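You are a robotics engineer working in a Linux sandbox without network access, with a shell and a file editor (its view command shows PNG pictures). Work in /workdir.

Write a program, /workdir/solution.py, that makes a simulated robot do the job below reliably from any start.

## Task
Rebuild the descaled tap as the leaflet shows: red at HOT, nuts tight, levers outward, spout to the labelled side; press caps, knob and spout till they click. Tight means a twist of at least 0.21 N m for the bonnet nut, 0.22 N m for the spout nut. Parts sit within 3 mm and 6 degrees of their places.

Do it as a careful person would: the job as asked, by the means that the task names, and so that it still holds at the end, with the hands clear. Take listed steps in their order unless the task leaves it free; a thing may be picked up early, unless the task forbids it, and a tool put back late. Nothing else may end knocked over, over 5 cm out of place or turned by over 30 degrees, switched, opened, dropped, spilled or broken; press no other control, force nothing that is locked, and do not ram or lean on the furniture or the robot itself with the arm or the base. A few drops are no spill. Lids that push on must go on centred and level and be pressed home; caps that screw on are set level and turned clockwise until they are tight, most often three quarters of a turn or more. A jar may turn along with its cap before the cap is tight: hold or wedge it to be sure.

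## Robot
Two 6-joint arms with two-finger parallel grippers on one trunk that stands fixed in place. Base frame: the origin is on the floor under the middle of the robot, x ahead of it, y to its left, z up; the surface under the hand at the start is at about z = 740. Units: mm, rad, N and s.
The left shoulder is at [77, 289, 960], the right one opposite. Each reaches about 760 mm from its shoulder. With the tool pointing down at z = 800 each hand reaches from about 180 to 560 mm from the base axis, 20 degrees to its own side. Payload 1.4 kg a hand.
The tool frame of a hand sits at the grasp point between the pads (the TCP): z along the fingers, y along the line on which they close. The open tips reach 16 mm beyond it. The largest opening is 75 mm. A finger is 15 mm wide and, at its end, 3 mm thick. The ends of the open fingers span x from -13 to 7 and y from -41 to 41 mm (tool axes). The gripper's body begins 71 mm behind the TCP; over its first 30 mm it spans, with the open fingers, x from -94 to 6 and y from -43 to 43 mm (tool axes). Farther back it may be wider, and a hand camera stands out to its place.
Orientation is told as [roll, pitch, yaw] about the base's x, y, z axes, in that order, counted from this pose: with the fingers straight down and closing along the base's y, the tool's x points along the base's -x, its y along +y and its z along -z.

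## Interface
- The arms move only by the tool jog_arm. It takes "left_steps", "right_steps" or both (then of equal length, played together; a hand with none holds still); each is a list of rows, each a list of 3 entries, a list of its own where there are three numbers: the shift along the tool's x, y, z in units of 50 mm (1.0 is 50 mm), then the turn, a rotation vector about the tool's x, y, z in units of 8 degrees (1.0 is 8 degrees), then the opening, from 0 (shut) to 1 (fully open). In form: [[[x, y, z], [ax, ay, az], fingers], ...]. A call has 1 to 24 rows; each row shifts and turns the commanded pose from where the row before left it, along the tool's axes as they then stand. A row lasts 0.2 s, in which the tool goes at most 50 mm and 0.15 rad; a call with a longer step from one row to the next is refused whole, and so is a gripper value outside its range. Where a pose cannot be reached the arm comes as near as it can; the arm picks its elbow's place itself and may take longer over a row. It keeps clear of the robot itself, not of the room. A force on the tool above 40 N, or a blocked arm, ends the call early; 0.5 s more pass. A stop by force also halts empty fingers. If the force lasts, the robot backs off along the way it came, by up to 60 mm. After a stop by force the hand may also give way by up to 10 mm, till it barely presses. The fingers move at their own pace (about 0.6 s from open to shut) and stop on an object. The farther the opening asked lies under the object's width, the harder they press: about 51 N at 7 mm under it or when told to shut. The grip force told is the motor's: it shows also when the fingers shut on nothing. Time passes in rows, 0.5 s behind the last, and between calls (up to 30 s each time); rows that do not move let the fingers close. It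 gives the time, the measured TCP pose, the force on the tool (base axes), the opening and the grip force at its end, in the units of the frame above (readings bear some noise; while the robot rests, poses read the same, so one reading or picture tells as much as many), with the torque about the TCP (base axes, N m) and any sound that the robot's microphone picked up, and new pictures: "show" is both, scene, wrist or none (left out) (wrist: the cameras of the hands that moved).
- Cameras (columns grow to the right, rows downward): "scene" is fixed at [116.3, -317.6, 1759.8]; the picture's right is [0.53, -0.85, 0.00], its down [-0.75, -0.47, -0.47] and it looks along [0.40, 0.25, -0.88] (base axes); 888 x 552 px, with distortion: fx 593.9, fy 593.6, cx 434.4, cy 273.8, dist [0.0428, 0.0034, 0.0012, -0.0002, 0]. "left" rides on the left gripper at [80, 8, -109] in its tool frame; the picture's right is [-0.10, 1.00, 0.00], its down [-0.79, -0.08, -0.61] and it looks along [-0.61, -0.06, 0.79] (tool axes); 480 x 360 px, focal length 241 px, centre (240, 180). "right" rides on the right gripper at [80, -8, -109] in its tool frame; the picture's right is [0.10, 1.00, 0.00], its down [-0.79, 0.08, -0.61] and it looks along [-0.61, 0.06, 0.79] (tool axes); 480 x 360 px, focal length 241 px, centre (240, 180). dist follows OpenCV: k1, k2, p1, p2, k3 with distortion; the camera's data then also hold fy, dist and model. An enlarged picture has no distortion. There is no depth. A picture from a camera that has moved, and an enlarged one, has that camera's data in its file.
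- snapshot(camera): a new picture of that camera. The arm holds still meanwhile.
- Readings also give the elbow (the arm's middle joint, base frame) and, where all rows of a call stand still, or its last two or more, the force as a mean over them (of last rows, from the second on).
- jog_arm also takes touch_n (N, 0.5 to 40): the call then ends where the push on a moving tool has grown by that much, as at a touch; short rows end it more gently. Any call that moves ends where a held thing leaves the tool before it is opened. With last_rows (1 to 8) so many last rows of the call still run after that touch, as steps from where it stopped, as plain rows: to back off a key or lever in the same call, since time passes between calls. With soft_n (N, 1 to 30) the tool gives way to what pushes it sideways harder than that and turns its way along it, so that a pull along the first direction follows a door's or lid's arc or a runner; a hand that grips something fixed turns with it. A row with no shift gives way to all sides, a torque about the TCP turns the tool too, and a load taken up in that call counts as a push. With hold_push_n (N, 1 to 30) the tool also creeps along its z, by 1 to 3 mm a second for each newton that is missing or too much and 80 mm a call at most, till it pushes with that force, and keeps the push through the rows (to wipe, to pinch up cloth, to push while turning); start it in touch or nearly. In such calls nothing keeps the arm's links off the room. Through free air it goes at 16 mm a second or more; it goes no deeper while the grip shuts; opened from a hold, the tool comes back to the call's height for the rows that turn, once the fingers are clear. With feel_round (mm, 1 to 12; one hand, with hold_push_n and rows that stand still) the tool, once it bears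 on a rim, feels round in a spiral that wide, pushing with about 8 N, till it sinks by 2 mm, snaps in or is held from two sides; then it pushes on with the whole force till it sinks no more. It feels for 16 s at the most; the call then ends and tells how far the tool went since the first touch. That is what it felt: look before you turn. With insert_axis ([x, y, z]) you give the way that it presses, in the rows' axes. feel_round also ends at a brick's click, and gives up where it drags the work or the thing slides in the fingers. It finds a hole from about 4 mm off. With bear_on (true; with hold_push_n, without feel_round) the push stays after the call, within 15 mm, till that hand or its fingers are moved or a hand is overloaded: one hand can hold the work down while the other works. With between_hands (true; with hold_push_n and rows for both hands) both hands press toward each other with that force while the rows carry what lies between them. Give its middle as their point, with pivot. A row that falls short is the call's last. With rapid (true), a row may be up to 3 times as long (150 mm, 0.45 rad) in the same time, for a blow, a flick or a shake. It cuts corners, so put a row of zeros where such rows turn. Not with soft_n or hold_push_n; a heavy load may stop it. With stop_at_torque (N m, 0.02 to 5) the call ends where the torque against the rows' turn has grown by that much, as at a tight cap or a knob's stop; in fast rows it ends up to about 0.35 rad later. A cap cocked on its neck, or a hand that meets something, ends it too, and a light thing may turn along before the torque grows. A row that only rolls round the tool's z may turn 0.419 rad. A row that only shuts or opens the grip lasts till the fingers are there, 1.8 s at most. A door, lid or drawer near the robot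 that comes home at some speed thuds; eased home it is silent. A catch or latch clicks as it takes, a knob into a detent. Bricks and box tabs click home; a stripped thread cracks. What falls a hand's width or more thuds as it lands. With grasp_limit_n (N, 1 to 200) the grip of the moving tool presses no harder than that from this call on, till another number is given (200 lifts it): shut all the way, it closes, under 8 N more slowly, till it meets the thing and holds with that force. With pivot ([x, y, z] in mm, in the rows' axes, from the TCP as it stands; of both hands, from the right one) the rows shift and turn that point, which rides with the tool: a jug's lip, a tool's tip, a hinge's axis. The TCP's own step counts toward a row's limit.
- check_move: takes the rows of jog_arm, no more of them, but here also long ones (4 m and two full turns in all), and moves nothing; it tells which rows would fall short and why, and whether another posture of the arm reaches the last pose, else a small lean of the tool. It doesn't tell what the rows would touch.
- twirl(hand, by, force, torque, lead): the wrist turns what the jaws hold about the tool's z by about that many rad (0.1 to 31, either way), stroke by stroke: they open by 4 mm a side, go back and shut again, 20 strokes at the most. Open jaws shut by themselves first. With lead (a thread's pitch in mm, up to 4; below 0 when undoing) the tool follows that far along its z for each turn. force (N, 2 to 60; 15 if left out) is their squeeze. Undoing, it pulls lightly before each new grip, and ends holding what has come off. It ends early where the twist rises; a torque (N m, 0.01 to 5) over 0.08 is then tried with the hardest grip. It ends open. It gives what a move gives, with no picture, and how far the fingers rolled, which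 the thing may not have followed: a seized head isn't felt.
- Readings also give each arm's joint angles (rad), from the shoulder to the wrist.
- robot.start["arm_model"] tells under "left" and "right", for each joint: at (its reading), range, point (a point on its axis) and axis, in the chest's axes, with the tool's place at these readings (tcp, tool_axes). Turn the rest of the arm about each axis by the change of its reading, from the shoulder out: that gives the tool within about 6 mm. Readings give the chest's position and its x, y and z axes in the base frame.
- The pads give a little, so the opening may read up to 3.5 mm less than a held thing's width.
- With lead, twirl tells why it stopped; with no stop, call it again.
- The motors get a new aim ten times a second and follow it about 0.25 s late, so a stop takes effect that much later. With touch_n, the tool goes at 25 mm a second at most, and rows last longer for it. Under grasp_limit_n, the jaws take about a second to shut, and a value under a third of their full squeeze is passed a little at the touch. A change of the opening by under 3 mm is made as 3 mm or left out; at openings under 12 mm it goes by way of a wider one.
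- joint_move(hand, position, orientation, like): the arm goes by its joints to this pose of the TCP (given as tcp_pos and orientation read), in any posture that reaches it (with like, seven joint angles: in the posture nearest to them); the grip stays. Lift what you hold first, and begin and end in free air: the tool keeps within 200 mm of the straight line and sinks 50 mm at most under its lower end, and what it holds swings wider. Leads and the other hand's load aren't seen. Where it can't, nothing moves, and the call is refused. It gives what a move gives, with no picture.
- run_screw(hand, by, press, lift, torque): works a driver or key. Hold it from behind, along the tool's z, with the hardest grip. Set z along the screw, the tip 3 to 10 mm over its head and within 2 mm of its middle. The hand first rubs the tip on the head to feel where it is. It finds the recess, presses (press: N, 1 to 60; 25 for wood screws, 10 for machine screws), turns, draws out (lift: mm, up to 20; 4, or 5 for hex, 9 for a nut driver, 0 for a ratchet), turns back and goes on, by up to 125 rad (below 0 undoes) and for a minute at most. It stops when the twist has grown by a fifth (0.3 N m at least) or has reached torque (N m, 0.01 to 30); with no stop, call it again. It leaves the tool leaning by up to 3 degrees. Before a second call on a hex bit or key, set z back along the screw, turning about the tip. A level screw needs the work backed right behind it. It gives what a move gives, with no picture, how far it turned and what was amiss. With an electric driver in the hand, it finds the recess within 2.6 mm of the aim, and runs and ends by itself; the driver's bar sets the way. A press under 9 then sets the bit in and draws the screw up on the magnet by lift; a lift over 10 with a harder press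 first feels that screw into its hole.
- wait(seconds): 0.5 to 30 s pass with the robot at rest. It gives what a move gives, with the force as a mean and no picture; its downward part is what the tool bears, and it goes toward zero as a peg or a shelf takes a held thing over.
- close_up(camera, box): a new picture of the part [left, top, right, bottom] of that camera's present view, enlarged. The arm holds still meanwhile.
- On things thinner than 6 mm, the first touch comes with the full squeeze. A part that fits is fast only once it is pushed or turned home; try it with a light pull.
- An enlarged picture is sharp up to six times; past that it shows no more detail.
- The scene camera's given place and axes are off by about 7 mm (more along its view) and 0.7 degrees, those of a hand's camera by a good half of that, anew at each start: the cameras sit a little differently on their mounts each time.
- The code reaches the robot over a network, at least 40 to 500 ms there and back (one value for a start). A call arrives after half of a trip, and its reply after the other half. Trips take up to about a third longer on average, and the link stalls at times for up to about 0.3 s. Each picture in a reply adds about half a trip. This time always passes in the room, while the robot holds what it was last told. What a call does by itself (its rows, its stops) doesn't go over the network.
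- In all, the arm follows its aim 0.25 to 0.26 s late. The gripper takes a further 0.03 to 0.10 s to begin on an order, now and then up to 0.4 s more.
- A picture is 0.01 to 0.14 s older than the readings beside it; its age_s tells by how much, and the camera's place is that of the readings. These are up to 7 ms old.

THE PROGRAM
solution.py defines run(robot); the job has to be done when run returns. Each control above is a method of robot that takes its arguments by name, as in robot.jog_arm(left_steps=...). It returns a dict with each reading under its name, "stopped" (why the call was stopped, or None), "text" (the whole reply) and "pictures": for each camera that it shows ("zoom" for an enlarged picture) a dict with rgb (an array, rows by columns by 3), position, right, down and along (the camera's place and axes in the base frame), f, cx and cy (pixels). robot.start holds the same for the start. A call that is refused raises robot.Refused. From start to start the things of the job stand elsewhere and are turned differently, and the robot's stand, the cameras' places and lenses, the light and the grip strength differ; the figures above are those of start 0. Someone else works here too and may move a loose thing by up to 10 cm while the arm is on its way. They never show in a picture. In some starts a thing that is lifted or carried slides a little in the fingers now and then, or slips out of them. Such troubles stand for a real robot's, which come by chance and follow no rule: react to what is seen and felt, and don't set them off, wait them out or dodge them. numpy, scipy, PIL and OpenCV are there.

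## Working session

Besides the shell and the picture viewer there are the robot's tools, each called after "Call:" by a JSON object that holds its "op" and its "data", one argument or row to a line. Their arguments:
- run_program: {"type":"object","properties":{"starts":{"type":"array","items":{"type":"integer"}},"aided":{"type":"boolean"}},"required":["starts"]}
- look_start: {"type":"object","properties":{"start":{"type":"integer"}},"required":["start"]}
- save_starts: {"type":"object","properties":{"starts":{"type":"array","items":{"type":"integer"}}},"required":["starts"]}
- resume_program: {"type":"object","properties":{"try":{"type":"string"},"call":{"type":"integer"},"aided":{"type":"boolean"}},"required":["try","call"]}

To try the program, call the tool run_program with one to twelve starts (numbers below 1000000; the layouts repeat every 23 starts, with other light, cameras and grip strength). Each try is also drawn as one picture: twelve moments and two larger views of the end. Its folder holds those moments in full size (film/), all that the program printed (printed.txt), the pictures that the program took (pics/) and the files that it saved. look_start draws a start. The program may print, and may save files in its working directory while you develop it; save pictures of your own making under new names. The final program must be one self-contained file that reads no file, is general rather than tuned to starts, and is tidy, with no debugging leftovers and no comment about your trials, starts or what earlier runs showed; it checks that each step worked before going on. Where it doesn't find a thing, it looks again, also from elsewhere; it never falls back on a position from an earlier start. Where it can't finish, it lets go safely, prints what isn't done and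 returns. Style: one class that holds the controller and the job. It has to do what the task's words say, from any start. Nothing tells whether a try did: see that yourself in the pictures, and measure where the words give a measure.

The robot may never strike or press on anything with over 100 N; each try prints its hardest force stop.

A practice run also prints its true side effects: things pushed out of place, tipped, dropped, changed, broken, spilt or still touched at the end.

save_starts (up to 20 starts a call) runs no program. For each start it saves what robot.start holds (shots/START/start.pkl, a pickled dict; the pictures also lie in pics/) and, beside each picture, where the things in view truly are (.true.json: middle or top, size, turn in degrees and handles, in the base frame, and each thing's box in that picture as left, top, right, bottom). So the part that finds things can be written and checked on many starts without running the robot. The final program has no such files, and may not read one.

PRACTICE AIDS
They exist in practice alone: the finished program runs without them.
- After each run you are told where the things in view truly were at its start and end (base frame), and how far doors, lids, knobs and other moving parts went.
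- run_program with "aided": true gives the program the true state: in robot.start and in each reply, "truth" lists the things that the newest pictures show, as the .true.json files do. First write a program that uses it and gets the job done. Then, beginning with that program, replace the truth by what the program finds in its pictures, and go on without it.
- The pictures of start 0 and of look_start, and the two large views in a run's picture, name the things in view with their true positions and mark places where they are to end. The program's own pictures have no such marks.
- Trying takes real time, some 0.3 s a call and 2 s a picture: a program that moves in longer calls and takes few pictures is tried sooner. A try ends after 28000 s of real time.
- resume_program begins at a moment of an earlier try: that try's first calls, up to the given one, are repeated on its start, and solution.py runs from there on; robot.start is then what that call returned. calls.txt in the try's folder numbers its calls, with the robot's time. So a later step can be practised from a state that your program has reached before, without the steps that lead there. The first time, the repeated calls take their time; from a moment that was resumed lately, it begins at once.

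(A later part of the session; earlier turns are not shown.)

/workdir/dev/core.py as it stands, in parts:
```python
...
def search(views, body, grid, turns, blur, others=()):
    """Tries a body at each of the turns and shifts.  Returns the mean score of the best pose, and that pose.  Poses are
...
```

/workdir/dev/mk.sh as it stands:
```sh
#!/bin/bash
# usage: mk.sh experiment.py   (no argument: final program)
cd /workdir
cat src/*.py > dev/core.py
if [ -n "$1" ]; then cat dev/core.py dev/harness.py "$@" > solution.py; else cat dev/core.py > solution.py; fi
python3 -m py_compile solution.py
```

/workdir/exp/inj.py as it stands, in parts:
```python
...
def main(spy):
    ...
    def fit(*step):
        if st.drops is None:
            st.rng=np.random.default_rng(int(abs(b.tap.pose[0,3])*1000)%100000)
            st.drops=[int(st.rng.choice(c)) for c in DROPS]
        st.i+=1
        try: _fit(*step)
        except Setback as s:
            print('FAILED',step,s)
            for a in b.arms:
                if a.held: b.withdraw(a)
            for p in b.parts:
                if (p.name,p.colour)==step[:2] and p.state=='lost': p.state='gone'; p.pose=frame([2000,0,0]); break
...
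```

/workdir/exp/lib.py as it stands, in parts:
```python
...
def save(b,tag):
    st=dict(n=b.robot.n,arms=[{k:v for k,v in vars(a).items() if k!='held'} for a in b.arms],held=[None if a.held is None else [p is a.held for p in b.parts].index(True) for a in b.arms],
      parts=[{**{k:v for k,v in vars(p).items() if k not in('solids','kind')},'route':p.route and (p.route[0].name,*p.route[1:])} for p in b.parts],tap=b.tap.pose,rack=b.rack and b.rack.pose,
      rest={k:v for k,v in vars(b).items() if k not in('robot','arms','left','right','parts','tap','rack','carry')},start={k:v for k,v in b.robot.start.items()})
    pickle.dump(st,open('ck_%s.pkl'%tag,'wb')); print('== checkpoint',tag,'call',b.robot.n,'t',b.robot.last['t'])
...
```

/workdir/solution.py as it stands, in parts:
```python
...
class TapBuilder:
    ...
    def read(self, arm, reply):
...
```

Call:
{"op": "run_program", "data": {
  "starts": [0,2,6,3,4,8],
  "aided": true
}}

```text
start 0: the program ran to its end; ended at 317 s after 102 calls; force stops 0; side effects: none; picture: runs/052_start0/film.png
truly, at the start (base frame, mm): trim ring middle [369.0, -192.0, 744.0], turned -80.0 degrees; trim ring middle [371.0, -320.0, 744.0], turned -101.0 degrees; trim ring middle [384.0, -412.0, 744.0], turned -81.0 degrees; seat washer middle [444.0, 128.0, 745.0], turned -129.0 degrees; red cartridge middle [585.0, 220.0, 791.0], turned -90.0 degrees; valve bell middle [466.0, -293.0, 761.0], turned -101.0 degrees; tap lever middle [586.0, -317.0, 746.0], turned -84.0 degrees; seat washer middle [404.0, 152.0, 745.0], turned -96.0 degrees; blue cartridge middle [585.0, 275.0, 791.0], turned -90.0 degrees; valve bell middle [478.0, -440.0, 761.0], turned -72.0 degrees; tap lever middle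 [613.0, -439.0, 746.0], turned -103.0 degrees; spout seal middle [362.0, 84.0, 745.0], turned -57.0 degrees; lift rod middle [585.0, 165.0, 785.0], turned -90.0 degrees; bonnet nut middle [483.0, 173.0, 747.0], turned -93.0 degrees; red index cap middle [537.0, -397.0, 746.0], turned -108.0 degrees; bonnet nut middle [518.0, 233.0, 747.0], turned -111.0 degrees
truly, at the end (base frame, mm): trim ring middle [369.0, -192.0, 744.0], turned -80.0 degrees; trim ring middle [371.0, -320.0, 744.0], turned -101.0 degrees; trim ring middle [384.0, -412.0, 744.0], turned -81.0 degrees; seat washer middle [444.0, 128.0, 745.0], turned -129.0 degrees; red cartridge middle [585.0, 220.0, 791.0], turned -90.0 degrees; valve bell middle [466.0, -293.0, 761.0], turned -101.0 degrees; tap lever middle [586.0, -317.0, 746.0], turned -84.0 degrees; seat washer middle [404.0, 152.0, 745.0], turned -96.0 degrees; blue cartridge middle [585.0, 275.0, 791.0], turned -90.0 degrees; valve bell middle [478.0, -440.0, 761.0], turned -72.0 degrees; tap lever middle [613.0, -439.0, 746.0], turned -103.0 degrees; spout seal middle [362.0, 84.0, 745.0], turned -57.0 degrees; bonnet nut middle [483.0, 173.0, 747.0], turned -93.0 degrees; red index cap middle [537.0, -397.0, 746.0], turned -108.0 degrees; bonnet nut middle [518.0, 233.0, 747.0], turned -111.0 degrees; blue index cap middle [517.0, -349.0, 746.0], turned -104.0 degrees
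Traceback (most recent call last): | File "solution.py", line 2208, in run | File "solution.py", line 2279, in main | File "solution.py", line 2170, in run | File "solution.py", line 2014, in prepare | File "solution.py", line 2235, in save | AttributeError: Can't get local object 'main.<locals>.fetch'
calls 102 sim t 316.0 real 308 cpu 60

start 2: the program ran to its end; ended at 271 s after 101 calls; force stops 0; side effects: none; picture: runs/052_start2/film.png
truly, at the start (base frame, mm): trim ring middle [372.0, -281.0, 744.0], turned -95.0 degrees; trim ring middle [384.0, -354.0, 744.0], turned -68.0 degrees; trim ring middle [389.0, -428.0, 744.0], turned -91.0 degrees; seat washer middle [360.0, 155.0, 745.0], turned -118.0 degrees; red cartridge middle [585.0, 220.0, 791.0], turned -90.0 degrees; valve bell middle [467.0, -313.0, 761.0], turned -100.0 degrees; tap lever middle [640.0, -301.0, 746.0], turned -110.0 degrees; seat washer middle [365.0, 201.0, 745.0], turned -69.0 degrees; blue cartridge middle [585.0, 275.0, 791.0], turned -90.0 degrees; valve bell middle [474.0, -417.0, 761.0], turned -106.0 degrees; tap lever middle [586.0, -469.0, 746.0], turned -95.0 degrees; spout seal middle [362.0, -52.0, 745.0], turned -80.0 degrees; lift rod middle [585.0, 165.0, 785.0], turned -90.0 degrees; bonnet nut middle [474.0, 178.0, 747.0], turned -80.0 degrees; red index cap middle [582.0, -399.0, 746.0], turned -109.0 degrees; bonnet nut middle [459.0, 291.0, 747.0], turned -118.0 degrees
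truly, at the end (base frame, mm): trim ring middle [372.0, -281.0, 744.0], turned -95.0 degrees; trim ring middle [384.0, -354.0, 744.0], turned -68.0 degrees; trim ring middle [389.0, -428.0, 744.0], turned -91.0 degrees; seat washer middle [360.0, 155.0, 745.0], turned -118.0 degrees; red cartridge middle [585.0, 220.0, 791.0], turned -90.0 degrees; valve bell middle [467.0, -313.0, 761.0], turned -100.0 degrees; tap lever middle [640.0, -301.0, 746.0], turned -110.0 degrees; seat washer middle [365.0, 201.0, 745.0], turned -69.0 degrees; blue cartridge middle [585.0, 275.0, 791.0], turned -90.0 degrees; valve bell middle [474.0, -417.0, 761.0], turned -106.0 degrees; tap lever middle [586.0, -469.0, 746.0], turned -95.0 degrees; spout seal middle [362.0, -52.0, 745.0], turned -80.0 degrees; bonnet nut middle [474.0, 178.0, 747.0], turned -80.0 degrees; red index cap middle [582.0, -399.0, 746.0], turned -109.0 degrees; bonnet nut middle [459.0, 291.0, 747.0], turned -118.0 degrees; blue index cap middle [533.0, -345.0, 746.0], turned -70.0 degrees
Traceback (most recent call last): | File "solution.py", line 2208, in run | File "solution.py", line 2279, in main | File "solution.py", line 2170, in run | File "solution.py", line 2014, in prepare | File "solution.py", line 2235, in save | AttributeError: Can't get local object 'main.<locals>.fetch'
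calls 101 sim t 271.1 real 285 cpu 60

start 6: the program ran to its end; ended at 298 s after 102 calls; force stops 0; side effects: none; picture: runs/052_start6/film.png
truly, at the start (base frame, mm): trim ring middle [383.0, -271.0, 744.0], turned -58.0 degrees; trim ring middle [367.0, -350.0, 744.0], turned -99.0 degrees; trim ring middle [372.0, -433.0, 744.0], turned -73.0 degrees; seat washer middle [382.0, 63.0, 745.0], turned -99.0 degrees; red cartridge middle [585.0, 220.0, 791.0], turned -90.0 degrees; valve bell middle [480.0, -318.0, 761.0], turned -86.0 degrees; tap lever middle [604.0, -273.0, 746.0], turned -53.0 degrees; seat washer middle [375.0, 212.0, 745.0], turned -101.0 degrees; blue cartridge middle [585.0, 275.0, 791.0], turned -90.0 degrees; valve bell middle [455.0, -396.0, 761.0], turned -85.0 degrees; tap lever middle [684.0, -421.0, 746.0], turned -102.0 degrees; spout seal middle [419.0, 105.0, 745.0], turned -100.0 degrees; lift rod middle [585.0, 165.0, 785.0], turned -90.0 degrees; bonnet nut middle [464.0, 183.0, 747.0], turned -113.0 degrees; red index cap middle [525.0, -403.0, 746.0], turned -74.0 degrees; bonnet nut middle [437.0, 284.0, 747.0], turned -92.0 degrees
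truly, at the end (base frame, mm): trim ring middle [383.0, -271.0, 744.0], turned -58.0 degrees; trim ring middle [367.0, -350.0, 744.0], turned -99.0 degrees; trim ring middle [372.0, -433.0, 744.0], turned -73.0 degrees; seat washer middle [382.0, 63.0, 745.0], turned -99.0 degrees; red cartridge middle [585.0, 220.0, 791.0], turned -90.0 degrees; valve bell middle [480.0, -318.0, 761.0], turned -86.0 degrees; tap lever middle [604.0, -273.0, 746.0], turned -53.0 degrees; seat washer middle [375.0, 212.0, 745.0], turned -101.0 degrees; blue cartridge middle [585.0, 275.0, 791.0], turned -90.0 degrees; valve bell middle [455.0, -396.0, 761.0], turned -85.0 degrees; tap lever middle [684.0, -421.0, 746.0], turned -102.0 degrees; spout seal middle [419.0, 105.0, 745.0], turned -100.0 degrees; bonnet nut middle [464.0, 183.0, 747.0], turned -113.0 degrees; red index cap middle [525.0, -403.0, 746.0], turned -74.0 degrees; bonnet nut middle [437.0, 284.0, 747.0], turned -92.0 degrees; blue index cap middle [539.0, -281.0, 746.0], turned -75.0 degrees
Traceback (most recent call last): | File "solution.py", line 2208, in run | File "solution.py", line 2279, in main | File "solution.py", line 2170, in run | File "solution.py", line 2014, in prepare | File "solution.py", line 2235, in save | AttributeError: Can't get local object 'main.<locals>.fetch'
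calls 102 sim t 297.6 real 300 cpu 61

start 3: the program ran to its end; ended at 286 s after 102 calls; force stops 0; side effects: none; picture: runs/052_start3/film.png
truly, at the start (base frame, mm): trim ring middle [398.0, -146.0, 744.0], turned -117.0 degrees; trim ring middle [378.0, -332.0, 744.0], turned -69.0 degrees; trim ring middle [364.0, -454.0, 744.0], turned -86.0 degrees; seat washer middle [378.0, 158.0, 745.0], turned -77.0 degrees; red cartridge middle [585.0, 220.0, 791.0], turned -90.0 degrees; valve bell middle [458.0, -272.0, 761.0], turned -86.0 degrees; tap lever middle [630.0, -273.0, 746.0], turned -88.0 degrees; seat washer middle [404.0, 97.0, 745.0], turned -121.0 degrees; blue cartridge middle [585.0, 275.0, 791.0], turned -90.0 degrees; valve bell middle [463.0, -377.0, 761.0], turned -128.0 degrees; tap lever middle [688.0, -367.0, 746.0], turned -109.0 degrees; spout seal middle [360.0, -12.0, 745.0], turned -68.0 degrees; lift rod middle [585.0, 165.0, 785.0], turned -90.0 degrees; bonnet nut middle [465.0, 180.0, 747.0], turned -93.0 degrees; red index cap middle [402.0, -262.0, 746.0], turned -74.0 degrees; bonnet nut middle [385.0, 242.0, 747.0], turned -121.0 degrees
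truly, at the end (base frame, mm): trim ring middle [398.0, -146.0, 744.0], turned -117.0 degrees; trim ring middle [378.0, -332.0, 744.0], turned -69.0 degrees; trim ring middle [364.0, -454.0, 744.0], turned -86.0 degrees; seat washer middle [378.0, 158.0, 745.0], turned -77.0 degrees; red cartridge middle [585.0, 220.0, 791.0], turned -90.0 degrees; valve bell middle [458.0, -272.0, 761.0], turned -86.0 degrees; tap lever middle [630.0, -273.0, 746.0], turned -88.0 degrees; seat washer middle [404.0, 97.0, 745.0], turned -121.0 degrees; blue cartridge middle [585.0, 275.0, 791.0], turned -90.0 degrees; valve bell middle [463.0, -377.0, 761.0], turned -128.0 degrees; tap lever middle [688.0, -367.0, 746.0], turned -109.0 degrees; spout seal middle [360.0, -12.0, 745.0], turned -68.0 degrees; bonnet nut middle [465.0, 180.0, 747.0], turned -93.0 degrees; red index cap middle [402.0, -262.0, 746.0], turned -74.0 degrees; bonnet nut middle [385.0, 242.0, 747.0], turned -121.0 degrees; blue index cap middle [539.0, -284.0, 746.0], turned -108.0 degrees
Traceback (most recent call last): | File "solution.py", line 2208, in run | File "solution.py", line 2279, in main | File "solution.py", line 2170, in run | File "solution.py", line 2014, in prepare | File "solution.py", line 2235, in save | AttributeError: Can't get local object 'main.<locals>.fetch'
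calls 102 sim t 286.1 real 284 cpu 59

start 4: the program ran to its end; ended at 302 s after 102 calls; force stops 0; side effects: none; picture: runs/052_start4/film.png
truly, at the start (base frame, mm): trim ring middle [406.0, -224.0, 744.0], turned -99.0 degrees; trim ring middle [378.0, -322.0, 744.0], turned -89.0 degrees; trim ring middle [421.0, -468.0, 744.0], turned -68.0 degrees; seat washer middle [407.0, 106.0, 745.0], turned -110.0 degrees; red cartridge middle [585.0, 220.0, 791.0], turned -90.0 degrees; valve bell middle [456.0, -318.0, 761.0], turned -94.0 degrees; tap lever middle [654.0, -234.0, 746.0], turned -107.0 degrees; seat washer middle [395.0, 159.0, 745.0], turned -57.0 degrees; blue cartridge middle [585.0, 275.0, 791.0], turned -90.0 degrees; valve bell middle [466.0, -394.0, 761.0], turned -99.0 degrees; tap lever middle [647.0, -447.0, 746.0], turned -127.0 degrees; spout seal middle [421.0, 46.0, 745.0], turned -59.0 degrees; lift rod middle [585.0, 165.0, 785.0], turned -90.0 degrees; bonnet nut middle [490.0, 169.0, 747.0], turned -106.0 degrees; red index cap middle [553.0, -404.0, 746.0], turned -92.0 degrees; bonnet nut middle [437.0, 271.0, 747.0], turned -120.0 degrees
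truly, at the end (base frame, mm): trim ring middle [406.0, -224.0, 744.0], turned -99.0 degrees; trim ring middle [378.0, -322.0, 744.0], turned -89.0 degrees; trim ring middle [421.0, -468.0, 744.0], turned -68.0 degrees; seat washer middle [407.0, 106.0, 745.0], turned -110.0 degrees; red cartridge middle [585.0, 220.0, 791.0], turned -90.0 degrees; valve bell middle [456.0, -318.0, 761.0], turned -94.0 degrees; tap lever middle [654.0, -234.0, 746.0], turned -107.0 degrees; seat washer middle [395.0, 159.0, 745.0], turned -57.0 degrees; blue cartridge middle [585.0, 275.0, 791.0], turned -90.0 degrees; valve bell middle [466.0, -394.0, 761.0], turned -99.0 degrees; tap lever middle [647.0, -447.0, 746.0], turned -127.0 degrees; spout seal middle [421.0, 46.0, 745.0], turned -59.0 degrees; lift rod middle [585.0, 165.0, 785.0], turned -90.0 degrees; bonnet nut middle [490.0, 169.0, 747.0], turned -106.0 degrees; red index cap middle [553.0, -404.0, 746.0], turned -92.0 degrees; bonnet nut middle [437.0, 271.0, 747.0], turned -120.0 degrees
Traceback (most recent call last): | File "solution.py", line 2208, in run | File "solution.py", line 2279, in main | File "solution.py", line 2170, in run | File "solution.py", line 2014, in prepare | File "solution.py", line 2235, in save | AttributeError: Can't get local object 'main.<locals>.fetch'
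calls 102 sim t 301.2 real 302 cpu 60

start 8: the program ran to its end; ended at 269 s after 100 calls; force stops 0; side effects: none; picture: runs/052_start8/film.png
truly, at the start (base frame, mm): trim ring middle [389.0, -277.0, 744.0], turned -92.0 degrees; trim ring middle [382.0, -348.0, 744.0], turned -96.0 degrees; trim ring middle [376.0, -450.0, 744.0], turned -76.0 degrees; seat washer middle [371.0, 58.0, 745.0], turned -115.0 degrees; red cartridge middle [585.0, 220.0, 791.0], turned -90.0 degrees; valve bell middle [407.0, -190.0, 761.0], turned -75.0 degrees; tap lever middle [589.0, -262.0, 746.0], turned -114.0 degrees; seat washer middle [460.0, 237.0, 745.0], turned -61.0 degrees; blue cartridge middle [585.0, 275.0, 791.0], turned -90.0 degrees; valve bell middle [463.0, -330.0, 761.0], turned -109.0 degrees; tap lever middle [646.0, -420.0, 746.0], turned -71.0 degrees; spout seal middle [416.0, 43.0, 745.0], turned -76.0 degrees; lift rod middle [585.0, 165.0, 785.0], turned -90.0 degrees; bonnet nut middle [490.0, 179.0, 747.0], turned -113.0 degrees; red index cap middle [529.0, -398.0, 746.0], turned -73.0 degrees; bonnet nut middle [383.0, 250.0, 747.0], turned -112.0 degrees
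truly, at the end (base frame, mm): trim ring middle [389.0, -277.0, 744.0], turned -92.0 degrees; trim ring middle [382.0, -348.0, 744.0], turned -96.0 degrees; trim ring middle [376.0, -450.0, 744.0], turned -76.0 degrees; seat washer middle [371.0, 58.0, 745.0], turned -115.0 degrees; red cartridge middle [585.0, 220.0, 791.0], turned -90.0 degrees; valve bell middle [407.0, -190.0, 761.0], turned -75.0 degrees; tap lever middle [589.0, -262.0, 746.0], turned -114.0 degrees; seat washer middle [460.0, 237.0, 745.0], turned -61.0 degrees; blue cartridge middle [585.0, 275.0, 791.0], turned -90.0 degrees; valve bell middle [463.0, -330.0, 761.0], turned -109.0 degrees; tap lever middle [646.0, -420.0, 746.0], turned -71.0 degrees; spout seal middle [416.0, 43.0, 745.0], turned -76.0 degrees; lift rod middle [585.0, 165.0, 785.0], turned -90.0 degrees; red index cap middle [529.0, -398.0, 746.0], turned -73.0 degrees; bonnet nut middle [383.0, 250.0, 747.0], turned -112.0 degrees; blue index cap middle [467.0, -265.0, 746.0], turned -76.0 degrees
Traceback (most recent call last): | File "solution.py", line 2208, in run | File "solution.py", line 2279, in main | File "solution.py", line 2170, in run | File "solution.py", line 2014, in prepare | File "solution.py", line 2235, in save | AttributeError: Can't get local object 'main.<locals>.fetch'
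calls 100 sim t 269.2 real 280 cpu 61
```

```bash
cd /workdir; sed -i "s/'rack','carry')}/'rack','carry') and not callable(v)}/" exp/lib.py; python3 - <<'E'
s=open('/workdir/exp/inj.py').read()
s=s.replace("        except Setback as s:\n            print('FAILED',step,s)","        except Exception as s:\n            print('FAILED',step,s)\n            if not isinstance(s,Setback): traceback.print_exc(file=__import__('sys').stdout)")
open('/workdir/exp/inj.py','w').write(s)
E
dev/mk.sh exp/lib.py exp/inj.py; grep -c "not callable" solution.py; rm -rf runs/052*; df -h . | tail -1
```

```text
1
/dev/vda        252G  7.9G   74G  10% /
```

Call:
{"op": "run_program", "data": {
  "starts": [0,2,6,3,4,8],
  "aided": true
}}

```text
start 0: the program ran to its end; ended at 15992 s after 5214 calls; force stops 0; side effects: none; picture: runs/053_start0/film.png
truly, at the start (base frame, mm): trim ring middle [369.0, -192.0, 744.0], turned -80.0 degrees; trim ring middle [371.0, -320.0, 744.0], turned -101.0 degrees; trim ring middle [384.0, -412.0, 744.0], turned -81.0 degrees; seat washer middle [444.0, 128.0, 745.0], turned -129.0 degrees; red cartridge middle [585.0, 220.0, 791.0], turned -90.0 degrees; valve bell middle [466.0, -293.0, 761.0], turned -101.0 degrees; tap lever middle [586.0, -317.0, 746.0], turned -84.0 degrees; seat washer middle [404.0, 152.0, 745.0], turned -96.0 degrees; blue cartridge middle [585.0, 275.0, 791.0], turned -90.0 degrees; valve bell middle [478.0, -440.0, 761.0], turned -72.0 degrees; tap lever middle [613.0, -439.0, 746.0], turned -103.0 degrees; spout seal middle [362.0, 84.0, 745.0], turned -57.0 degrees; lift rod middle [585.0, 165.0, 785.0], turned -90.0 degrees; bonnet nut middle [483.0, 173.0, 747.0], turned -93.0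 degrees; red index cap middle [537.0, -397.0, 746.0], turned -108.0 degrees; bonnet nut middle [518.0, 233.0, 747.0], turned -111.0 degrees
truly, at the end (base frame, mm): 
-1) the bonnet nut could not be fitted | bell: DROP | bell: it is not where it was | bell: no grip reaches it | FAILED ('bell', None, -1) the bell could not be fitted | lever: it is not on its post | FAILED ('lever', None, -1) the lever could not be fitted | cap: it is not on its post | cap: no grip reaches it | FAILED ('cap', 'blue', -1) the cap could not be fitted | rod: DROP | rod: no grip reaches it | FAILED ('rod', None, 0) the rod could not be fitted | knob: the rod cannot be seen | knob: a pose is out of reach | FAILED ('knob', None, 0) the knob could not be fitted | The tap is rebuilt.
calls 5214 sim t 15991.4 real 13563 cpu 3674

start 2: the program ran to its end; ended at 7263 s after 3167 calls; force stops 0; side effects: none; picture: runs/053_start2/film.png
truly, at the start (base frame, mm): trim ring middle [372.0, -281.0, 744.0], turned -95.0 degrees; trim ring middle [384.0, -354.0, 744.0], turned -68.0 degrees; trim ring middle [389.0, -428.0, 744.0], turned -91.0 degrees; seat washer middle [360.0, 155.0, 745.0], turned -118.0 degrees; red cartridge middle [585.0, 220.0, 791.0], turned -90.0 degrees; valve bell middle [467.0, -313.0, 761.0], turned -100.0 degrees; tap lever middle [640.0, -301.0, 746.0], turned -110.0 degrees; seat washer middle [365.0, 201.0, 745.0], turned -69.0 degrees; blue cartridge middle [585.0, 275.0, 791.0], turned -90.0 degrees; valve bell middle [474.0, -417.0, 761.0], turned -106.0 degrees; tap lever middle [586.0, -469.0, 746.0], turned -95.0 degrees; spout seal middle [362.0, -52.0, 745.0], turned -80.0 degrees; lift rod middle [585.0, 165.0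, 785.0], turned -90.0 degrees; bonnet nut middle [474.0, 178.0, 747.0], turned -80.0 degrees; red index cap middle [582.0, -399.0, 746.0], turned -109.0 degrees; bonnet nut middle [459.0, 291.0, 747.0], turned -118.0 degrees
truly, at the end (base frame, mm): trim ring middle [520.0, -24.0, 794.0], turned -67.0 degrees; trim ring middle [520.0, -100.0, 794.0], turned -52.0 degrees; trim ring middle [519.0, -176.0, 794.0], turned -55.0 degrees; valve bell middle [520.0, -24.0, 819.0], turned -68.0 degrees; tap lever middle [522.0, -203.0, 846.0], turned -88.0 degrees; valve bell middle [520.0, -176.0, 819.0], turned -78.0 degrees; tap lever middle [519.0, 2.0, 846.0], turned 90.0 degrees; spout seal middle [520.0, -100.0, 811.0], turned -90.0 degrees; lift rod middle [670.0, 186.0, 743.0], turned -156.0 degrees; red index cap middle [520.0, -24.0, 860.0], turned -69.0 degrees; blue index cap middle [520.0, -177.0, 860.0], turned 148.0 degrees; spout nut middle [520.0, -100.0, 818.0], turned -1.0 degrees; swan neck spout middle [473.0, -100.0, 894.0], turned -90.0 degrees; rod knob middle [372.0, 3.0, 749.0], turned -128.0 degrees
cartridge: DROP | bonnet nut: DROP | bonnet nut: it cannot be found | FAILED ('bonnet nut', None, -1) the bonnet nut could not be fitted | lever: the arm stopped: stopped in row 6 (right hand): the held thing left the tool; the c | lever: it is not where it was | cap: DROP | cap: the fingers missed it | rod: DROP | rod: no grip reaches it | FAILED ('rod', None, 0) the rod could not be fitted | knob: a pose is out of reach | FAILED ('knob', None, 0) the knob could not be fitted | The tap is rebuilt.
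calls 3167 sim t 7263.1 real 7895 cpu 1437

start 6: the program ran to its end; ended at 9890 s after 3546 calls; force stops 0; side effects: none; picture: runs/053_start6/film.png
truly, at the start (base frame, mm): trim ring middle [383.0, -271.0, 744.0], turned -58.0 degrees; trim ring middle [367.0, -350.0, 744.0], turned -99.0 degrees; trim ring middle [372.0, -433.0, 744.0], turned -73.0 degrees; seat washer middle [382.0, 63.0, 745.0], turned -99.0 degrees; red cartridge middle [585.0, 220.0, 791.0], turned -90.0 degrees; valve bell middle [480.0, -318.0, 761.0], turned -86.0 degrees; tap lever middle [604.0, -273.0, 746.0], turned -53.0 degrees; seat washer middle [375.0, 212.0, 745.0], turned -101.0 degrees; blue cartridge middle [585.0, 275.0, 791.0], turned -90.0 degrees; valve bell middle [455.0, -396.0, 761.0], turned -85.0 degrees; tap lever middle [684.0, -421.0, 746.0], turned -102.0 degrees; spout seal middle [419.0, 105.0, 745.0], turned -100.0 degrees; lift rod middle [585.0, 165.0, 785.0], turned -90.0 degrees; bonnet nut middle [464.0, 183.0, 747.0], turned -113.0 degrees; red index cap middle [525.0, -403.0, 746.0], turned -74.0 degrees; bonnet nut middle [437.0, 284.0, 747.0], turned -92.0 degrees
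truly, at the end (base frame, mm): trim ring middle [521.0, -176.0, 794.0], turned -47.0 degrees; trim ring middle [519.0, -25.0, 794.0], turned -59.0 degrees; trim ring middle [520.0, -100.0, 794.0], turned -39.0 degrees; red cartridge middle [731.0, 207.0, 749.0], turned 53.0 degrees; valve bell middle [519.0, -176.0, 819.0], turned -65.0 degrees; tap lever middle [520.0, -202.0, 846.0], turned -90.0 degrees; valve bell middle [519.0, -25.0, 819.0], turned -40.0 degrees; tap lever middle [525.0, 116.0, 746.0], turned 139.0 degrees; spout seal middle [520.0, -100.0, 811.0], turned -115.0 degrees; lift rod middle [578.0, 207.0, 781.0], turned -177.0 degrees; red index cap middle [517.0, -26.0, 846.0], turned -30.0 degrees; blue index cap middle [520.0, -176.0, 860.0], turned -33.0 degrees; spout nut middle [520.0, -100.0, 818.0], turned 105.0 degrees; swan neck spout middle [473.0, -101.0, 894.0], turned -89.0 degrees; rod knob middle [370.0, 2.0, 749.0], turned -115.0 degrees
cartridge: DROP | cartridge: it cannot be found | FAILED ('cartridge', 'red', 1) the cartridge could not be fitted | spout nut: DROP | lever: DROP | lever: it is not on its post | lever: no grip reaches it | FAILED ('lever', None, 1) the lever could not be fitted | rod: DROP | rod: no grip reaches it | FAILED ('rod', None, 0) the rod could not be fitted | knob: the rod cannot be seen | FAILED ('knob', None, 0) the knob could not be fitted | The tap is rebuilt.
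calls 3546 sim t 9890.0 real 9866 cpu 2863

start 3: the program ran to its end; ended at 6334 s after 3305 calls; force stops 1, the hardest at 40 N; side effects: tap spout is still touched; picture: runs/053_start3/film.png
truly, at the start (base frame, mm): trim ring middle [398.0, -146.0, 744.0], turned -117.0 degrees; trim ring middle [378.0, -332.0, 744.0], turned -69.0 degrees; trim ring middle [364.0, -454.0, 744.0], turned -86.0 degrees; seat washer middle [378.0, 158.0, 745.0], turned -77.0 degrees; red cartridge middle [585.0, 220.0, 791.0], turned -90.0 degrees; valve bell middle [458.0, -272.0, 761.0], turned -86.0 degrees; tap lever middle [630.0, -273.0, 746.0], turned -88.0 degrees; seat washer middle [404.0, 97.0, 745.0], turned -121.0 degrees; blue cartridge middle [585.0, 275.0, 791.0], turned -90.0 degrees; valve bell middle [463.0, -377.0, 761.0], turned -128.0 degrees; tap lever middle [688.0, -367.0, 746.0], turned -109.0 degrees; spout seal middle [360.0, -12.0, 745.0], turned -68.0 degrees; lift rod middle [585.0, 165.0, 785.0], turned -90.0 degrees; bonnet nut middle [465.0, 180.0, 747.0], turned -93.0 degrees; red index cap middle [402.0, -262.0, 746.0], turned -74.0 degrees; bonnet nut middle [385.0, 242.0, 747.0], turned -121.0 degrees
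truly, at the end (base frame, mm): trim ring middle [519.0, -24.0, 794.0], turned -85.0 degrees; trim ring middle [520.0, -176.0, 794.0], turned -48.0 degrees; trim ring middle [521.0, -100.0, 794.0], turned -66.0 degrees; red cartridge middle [553.0, 138.0, 749.0], turned -123.0 degrees; valve bell middle [519.0, -176.0, 819.0], turned -105.0 degrees; tap lever middle [520.0, -202.0, 846.0], turned -88.0 degrees; seat washer middle [520.0, -176.0, 801.0], turned -161.0 degrees; valve bell middle [519.0, -25.0, 819.0], turned -84.0 degrees; tap lever middle [509.0, 87.0, 746.0], turned 136.0 degrees; spout seal middle [518.0, -101.0, 820.0], turned -92.0 degrees; lift rod middle [586.0, 164.0, 785.0], turned -79.0 degrees; red index cap middle [527.0, -25.0, 846.0], turned -62.0 degrees; blue index cap middle [520.0, -176.0, 860.0], turned 179.0 degrees; spout nut middle [369.0, 3.0, 760.0], turned -39.0 degrees; swan neck spout middle [-10.0, -209.0, 83.0], turned -64.0 degrees; rod knob middle [371.0, -105.0, 749.0], turned -123.0 degrees
ILED ('lever', None, 1) the lever could not be fitted | cap: it does not go home | cap: it is not where it was | FAILED ('cap', 'red', 1) the cap could not be fitted | cap: DROP | rod: no grip reaches it | FAILED ('rod', None, 0) the rod could not be fitted | knob: a pose is out of reach | knob: the rod cannot be seen | knob: a pose is out of reach | FAILED ('knob', None, 0) the knob could not be fitted | spout: it has slipped | spout: the fingers missed it | spout: it is not on its post | spout: it cannot be found | FAILED ('spout', None, 0) the spout could not be fitted | The tap is rebuilt.
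calls 3305 sim t 6334.3 real 6736 cpu 976

start 4: the program ran to its end; ended at 14464 s after 5270 calls; force stops 0; side effects: tap bell cold on the floor; picture: runs/053_start4/film.png
truly, at the start (base frame, mm): trim ring middle [406.0, -224.0, 744.0], turned -99.0 degrees; trim ring middle [378.0, -322.0, 744.0], turned -89.0 degrees; trim ring middle [421.0, -468.0, 744.0], turned -68.0 degrees; seat washer middle [407.0, 106.0, 745.0], turned -110.0 degrees; red cartridge middle [585.0, 220.0, 791.0], turned -90.0 degrees; valve bell middle [456.0, -318.0, 761.0], turned -94.0 degrees; tap lever middle [654.0, -234.0, 746.0], turned -107.0 degrees; seat washer middle [395.0, 159.0, 745.0], turned -57.0 degrees; blue cartridge middle [585.0, 275.0, 791.0], turned -90.0 degrees; valve bell middle [466.0, -394.0, 761.0], turned -99.0 degrees; tap lever middle [647.0, -447.0, 746.0], turned -127.0 degrees; spout seal middle [421.0, 46.0, 745.0], turned -59.0 degrees; lift rod middle [585.0, 165.0, 785.0], turned -90.0 degrees; bonnet nut middle [490.0, 169.0, 747.0], turned -106.0 degrees; red index cap middle [553.0, -404.0, 746.0], turned -92.0 degrees; bonnet nut middle [437.0, 271.0, 747.0], turned -120.0 degrees
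truly, at the end (base frame, mm): trim ring middle [519.0, -101.0, 794.0], turned -99.0 degrees; trim ring middle [520.0, -25.0, 794.0], turned -54.0 degrees; trim ring middle [519.0, -176.0, 794.0], turned -29.0 degrees; red cartridge middle [520.0, -24.0, 833.0], turned -119.0 degrees; valve bell middle [519.0, -24.0, 819.0], turned -61.0 degrees; tap lever middle [615.0, 40.0, 746.0], turned 22.0 degrees; seat washer middle [520.0, -176.0, 801.0], turned -97.0 degrees; blue cartridge middle [595.0, 193.0, 787.0], turned 163.0 degrees; valve bell middle [-825.0, -598.0, 21.0], turned -132.0 degrees; tap lever middle [505.0, -325.0, 746.0], turned 166.0 degrees; spout seal middle [520.0, -100.0, 811.0], turned -87.0 degrees; lift rod middle [585.0, 165.0, 785.0], turned -79.0 degrees; bonnet nut middle [520.0, -176.0, 821.0], turned 165.0 degrees; red index cap middle [520.0, -24.0, 860.0], turned -44.0 degrees; blue index cap middle [810.0, -474.0, 749.0], turned 166.0 degrees; spout nut middle [520.0, -100.0, 818.0], turned -93.0 degrees
aches it | FAILED ('lever', None, 1) the lever could not be fitted | cap: it is not where it was | cap: it is not on its post | cap: the arm stopped: it fell short | cap: it is not where it was | cap: it cannot be found | cap: it is not where it was | FAILED ('cap', 'blue', -1) the cap could not be fitted | rod: DROP | rod: no grip reaches it | FAILED ('rod', None, 0) the rod could not be fitted | knob: the rod cannot be seen | knob: a pose is out of reach | knob: the rod cannot be seen | knob: a pose is out of reach | FAILED ('knob', None, 0) the knob could not be fitted | The tap is rebuilt.
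calls 5270 sim t 14463.9 real 12688 cpu 3282

start 8: the program ran to its end; ended at 15240 s after 5698 calls; force stops 0; side effects: tap hub on the floor; picture: runs/053_start8/film.png
truly, at the start (base frame, mm): trim ring middle [389.0, -277.0, 744.0], turned -92.0 degrees; trim ring middle [382.0, -348.0, 744.0], turned -96.0 degrees; trim ring middle [376.0, -450.0, 744.0], turned -76.0 degrees; seat washer middle [371.0, 58.0, 745.0], turned -115.0 degrees; red cartridge middle [585.0, 220.0, 791.0], turned -90.0 degrees; valve bell middle [407.0, -190.0, 761.0], turned -75.0 degrees; tap lever middle [589.0, -262.0, 746.0], turned -114.0 degrees; seat washer middle [460.0, 237.0, 745.0], turned -61.0 degrees; blue cartridge middle [585.0, 275.0, 791.0], turned -90.0 degrees; valve bell middle [463.0, -330.0, 761.0], turned -109.0 degrees; tap lever middle [646.0, -420.0, 746.0], turned -71.0 degrees; spout seal middle [416.0, 43.0, 745.0], turned -76.0 degrees; lift rod middle [585.0, 165.0, 785.0], turned -90.0 degrees; bonnet nut middle [490.0, 179.0, 747.0], turned -113.0 degrees; red index cap middle [529.0, -398.0, 746.0], turned -73.0 degrees; bonnet nut middle [383.0, 250.0, 747.0], turned -112.0 degrees
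truly, at the end (base frame, mm): trim ring middle [521.0, -177.0, 794.0], turned -78.0 degrees; trim ring middle [519.0, -100.0, 794.0], turned -99.0 degrees; trim ring middle [520.0, -25.0, 794.0], turned -19.0 degrees; red cartridge middle [636.0, 201.0, 749.0], turned 174.0 degrees; valve bell middle [519.0, -23.0, 819.0], turned -61.0 degrees; tap lever middle [515.0, 63.0, 746.0], turned 29.0 degrees; valve bell middle [520.0, -177.0, 819.0], turned -88.0 degrees; tap lever middle [520.0, -203.0, 846.0], turned -89.0 degrees; spout seal middle [520.0, -101.0, 811.0], turned -94.0 degrees; lift rod middle [553.0, -100.0, 835.0], turned -103.0 degrees; red index cap middle [515.0, -26.0, 846.0], turned -10.0 degrees; bonnet nut middle [615.0, 14.0, 747.0], turned 5.0 degrees; blue index cap middle [520.0, -177.0, 860.0], turned -90.0 degrees; spout nut middle [214.0, -353.0, 18.0], turned -144.0 degrees; swan neck spout middle [479.0, -73.0, 894.0], turned -124.0 degrees; rod knob middle [553.0, -100.0, 882.0], turned -39.0 degrees
reaches it | FAILED ('bonnet nut', None, -1) the bonnet nut could not be fitted | spout nut: DROP | spout nut: no grip reaches it | FAILED ('spout nut', None, 0) the spout nut could not be fitted | lever: it does not go on | lever: a pose is out of reach | lever: it is not on its post | lever: the fingers missed it | lever: it is not on its post | lever: no grip reaches it | FAILED ('lever', None, 1) the lever could not be fitted | cap: DROP | cap: it is not where it was | knob: DROP | spout: a pose is out of reach | FAILED ('spout', None, 0) the spout could not be fitted | The tap is rebuilt.
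calls 5698 sim t 15239.9 real 14686 cpu 4887
```

```bash
cd /workdir; cat > dev/ds2.py <<'E'
import sys,re
for run in sys.argv[1:]:
    print('\n---',run); last=None; prev=0
    for l in open(run+'/trace.txt'):
        l=re.sub(r'\s+',' ',l.rstrip()).replace('.0,',',').replace('.0]',']'); o=None
        if 'dropped from' in l: o='from'+re.sub(r'\.\d*','',l[14:])
        elif 'TRUTH' in l and 'dropped' in l: o=l[l.index('['):].replace("'",'')[:130]
        elif l.startswith(' found') and prev: w=l[7:]; o='F'+re.sub(r'\.\d*(?=[ \]])','',w[w.index('['):])
        elif l.startswith('##'): w=l[3:]; o='{%s%s}'%(re.search(r'\(.*\)',w).group(0).replace("'",'').replace(', 0)','').replace('left, ','l').replace('right, ','r').strip('()'),'+'*('relay' in w))
        elif l.startswith('== checkpoint') and l.split()[2][0] not in 'hf': w=l.split(); o='<%s@%s/%ds>'%(w[2],w[4],float(w[6])-prev)+('\n' if float(w[6])-prev>450 else ''); prev=float(w[6])
        elif l.startswith('== checkpoint f'): o=l.split()[2]
        elif l[0] not in ' =#': o='!!'+l[:48]
        if o and not (last and o[0]=='F' and last[0]=='F' and False): print(o,end=' ')
        last=o or last
E
python3 dev/ds2.py runs/053_start{2,6,3} | cut -c1-1100
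```

```text
--- runs/053_start2
<cal@101/275s> {r20} <0@136/49s> {r38} <1@182/66s> {r20} <2@238/74s> {r14} <3@330/115s> {r20} <4@372/72s> {r32} <5@402/55s> {l32} <6@469/84s> {l50} from[568 272 232] [(blue cartridge, [713, 329, 749], -65, 102)] !!cartridge: DROP f486 F[700 331 751] 102 -173 1.63 F[636 330 751] 102 -172 1.59 {l284+} {r68} <7@600/258s> {l14+} {r26} from[400 -39 153] [(bonnet nut, [184, -152, 53], -2, 180)] !!bonnet nut: DROP f639 {l38+} {r26} <8@1087/1437s>
 !!bonnet nut: it cannot be found f1227 !!bonnet nut: it cannot be found f1367 !!bonnet nut: it cannot be found f1507 !!bonnet nut: it cannot be found f1647 !!bonnet nut: it cannot be found f1787 !!bonnet nut: it cannot be found f1927 !!bonnet nut: it cannot be found f2067 !!FAILED ('bonnet nut', None, -1) the bonnet nut c <9@2067/2756s>
 {r14} <10@2215/291s> {r26} <11@2292/98s> {r14} <12@2363/88s> {r32, 5} <13@2412/71s> {r26, 4+} !!lever: the arm stopped: stopped in row 6 (right  f2427 F[ 598 -457 746] 0 -108 1.50 {r38, 4+} !!lever: it is not where it was f2445 F[ 598 -456 749] 0 -100 1.67 {r32, 4+} {r26} <14@2532/216s> {r26} <15@2591/82s> {r14} from[ 532 -342 118] [] !!cap: DROP f2611 F[ 490 -354 747 ] 180 -180 1.65 {r236+} {r326+} !!cap: the fingers missed it f2651 {r56+} {r14} <16@2738/305s> {l50} from[575 152 205] [(lift rod, [667, 172, 743], -165, 90), (bonnet nut, [184, -152, 53], -2, 180)] !!rod: DROP f2761 F[654 173 743 ] 90 -74 1.35 F[737 -45 744] 90 110 1.53 !!rod: no grip reaches it f2870 !!rod: no grip reaches it f2873 !!rod: no grip reaches it f2876 !!rod: no grip reaches it f2879 !!rod: no grip reaches it f2882 !!rod: no grip reaches it f2885 !!FAILED ('rod', None, 0) the rod could not be fit <17@2896/402s> {r26} !!knob: a pose is out of reach f2920 !!knob: a pose is out of reach f2929 {r32}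 !!knob: a pose is out of reach f2964 !!knob: a pose is out of reach f2973 {r38} !!knob: a pose is out of reach f
--- runs/053_start6
<cal@102/302s> {r20} <0@142/63s> {r38} <1@183/66s> {r20} <2@227/69s> {r32} <3@316/134s> {r20} <4@400/134s> {r32} <5@433/71s> {l32} from[588 203 165] [(red cartridge, [590, 242, 805], -54, 0), (lift rod, [585, 165, 785], -90, 0)] !!cartridge: DROP f452 !!cartridge: it cannot be found f704 !!cartridge: it cannot be found f958 !!cartridge: it cannot be found f1212 !!cartridge: it cannot be found f1469 !!cartridge: it cannot be found f1722 !!cartridge: it cannot be found f1976 !!FAILED ('cartridge', 'red', 1) the cartridge cou <6@1976/5838s>
 {l50} <7@2043/106s> {r38} <8@2214/368s> {l14+} {r14} <9@2398/398s> {r14} from[ 462 -502 114] [] !!spout nut: DROP f2414 F[ 469 -491 756] 90 67 1.50 {r260+} {r326+} {r14} <10@2631/509s>
 {r26} <11@2696/93s> {r14} <12@2750/76s> {r44, 5} from[ 592 -264 138] [(tap lever, [579, -270, 746], -39, 0)] !!lever: DROP f2771 F[ 570 -263 745] 0 -40 1.71 {r26, 5} <13@2835/164s> F[ 643 -393 747] 0 -98 1.60 {r32, 5+} {r32, 1} !!lever: it is not on its post f2930 F[551 90 744] 0 139 1.64 !!lever: no grip reaches it f2985 !!lever: no grip reaches it f2988 !!lever: no grip reaches it f2991 !!lever: no grip reaches it f2994 !!lever: no grip reaches it f2997 !!lever: no grip reaches it f3000 !!FAILED ('lever', None, 1) the lever could not be <14@3009/442s> {r26} <15@3155/239s> {r8} <16@3204/86s> {l44} from[591 142 155] [(red cartridge, [679, 276, 749], -159, 102), (lift rod, [578, 207, 781], -177, 90)] !!rod: DROP f3218 F[686 -5 744] 90 107 1.57 !!rod: no grip reaches it f3261 !!rod: no grip reaches it f3264 !!rod: no grip reaches it f3267 !!rod: no grip reaches it f3270 !!rod: no grip reaches it f3273 !!rod: no grip reaches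 it f3276 !!FAILED ('rod', None, 0) the rod could not be fit <17@3285/218s> {r26} !!knob: the rod cannot be seen f3303 !!knob: the rod cannot be seen f3312 {r32} !!
--- runs/053_start3
<cal@102/290s> {l32} <0@154/83s> {r38} <1@197/67s> {r20} <2@235/54s> {r14} <3@284/87s> {r26} <4@320/75s> {r20} <5@357/68s> {l26} !!cartridge: it is not where it was f364 F[597 214 791] 0 0 1.68 {l26} from[582 175 222 ] [(red cartridge, [553, 138, 749], -123, 102), (spout seal, [513, -104, 819], -71, 56), (lift rod, [585, 165, 785], -90, 0)] !!cartridge: DROP f390 F[562 133 751] 102 80 1.49 !!cartridge: no grip reaches it f401 !!cartridge: no grip reaches it f404 !!cartridge: no grip reaches it f407 !!cartridge: no grip reaches it f410 !!cartridge: no grip reaches it f413 !!FAILED ('cartridge', 'red', 1) the cartridge cou <6@413/162s> {l50} !!cartridge: it is not where it was f417 F[598 269 792] 0 0 1.72 {l50} <7@481/114s> {r44} from[402 215 107] [] !!bonnet nut: DROP f499 F[354 158 748 ] 180 170 1.76 {l236+} {r326+} !!bonnet nut: it is not where it was f534 F[370 112 748 ] 180 -152 1.72 {l236+} {r326+} !!bonnet nut: it is not where it was f569 F[366 113 747] 180 150 1.75 {l236+} {r326+} {r26} <8@793/794s>
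 {l32+} {r14} <9@980/413s> {r14} !!spout nut: it does not go on f1124 !!spout nut: it does not go on f1220 {r20} !!spout nut: it does not go on f1348 !!spout nut: it does not go on f1431 {r26} !!spout nut: it does not go on f1547 !!spout nut: it does not go on f1632 {r32} !!spout nut: it does not go on f1764 !!FAILED ('spout nut', None, 0) the spout nut coul <10@1775/1112s>
 {r26} <11@1837/91s> {r20} <12@1897/83s> {r32, 5} <13@1939/67s> {r44, 5+} {l32, 10} !!lever: it is not on its post f2007 F[469 205 745 ] 0 -89 1.61 {l14, 5+} {l32, 10} !!lever: it is not on its post f2152 F[503 156 745 ] 0 -46 1.50 {l44, 1+} {r26} !!lever: it is not on its post f2279 F[578 38 746] 0 136 1.76 F[539 61 745] 0 135 1.69 !!lever: no grip reaches it f2302 !!lever: no grip reaches it f2305 !!lever: no grip reaches it f2308 !!lever: no grip reaches it f2311 !!FAILED ('lever', None, 1) the lever could not be <14@2320/903s>
 {r26} !!cap: it does not go home f2530 {r32} !!cap: it is not where it was f2545 {l38} !!cap: it is not where it was f2560 {r38} !!cap: it is not where it was f2574 {l44} !!cap: it is not where it was f2589 {r44} !!cap: it is not where it was f2602 {l32} !!cap: it is not where it was f2618 !!FAILED ('cap', 'red', 1) the cap could not be fi <15@2623/577s>
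 {r14} from[ 543 -263 166] [(red cartridge, [553, 138, 749], -123, 102), (tap lever, [509, 87, 746], 136, 180), (spout seal, [516, -100, 820], -91, 40), (blu !!cap: DROP f2643 F[ 536 -264 746] 0 0 1.33 {r44} <16@2816/490s>
 !!rod: no grip reaches it f2816 !!rod: no grip reaches it f2816 !!rod: no grip reaches it f2816 !!rod: no grip reaches it f2816 !!rod: no grip reaches it f2816 !!rod: no grip reaches it f2816 !!rod: no grip reaches it f2816 !!FAILED ('rod', None, 0) the rod could not be fit <17@2818/0s> {r26} !!knob: a pose is out of reach f2839 !!knob: a pose is out of reach f2848 {r32} !!knob: a pose is out of reach f2878 !!knob: the rod cannot be seen f2887 {r38} !!knob: the rod cannot be seen f2916 !!knob: the rod cannot be seen f2925 {r44} !!knob: a pose is out of reach f2953 !!FAILED ('knob', None, 0) the knob could not be f <18@2968/272s> {l71, 8} !!spout: it has slipped f3002 {l68, 1} !!spout: the fingers missed it f3040 {l68, 2} !!spout: it is not on its post f3122 !!spout: it cannot be found f3168 !!spout: it cannot be found f3209 !!spout: it cannot be found f3250 !!spout: it cannot be found f3291 !!FAILED ('spout', None, 0) the spout could not be <19@3299/505s>
 !!The tap is rebuilt. 
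```

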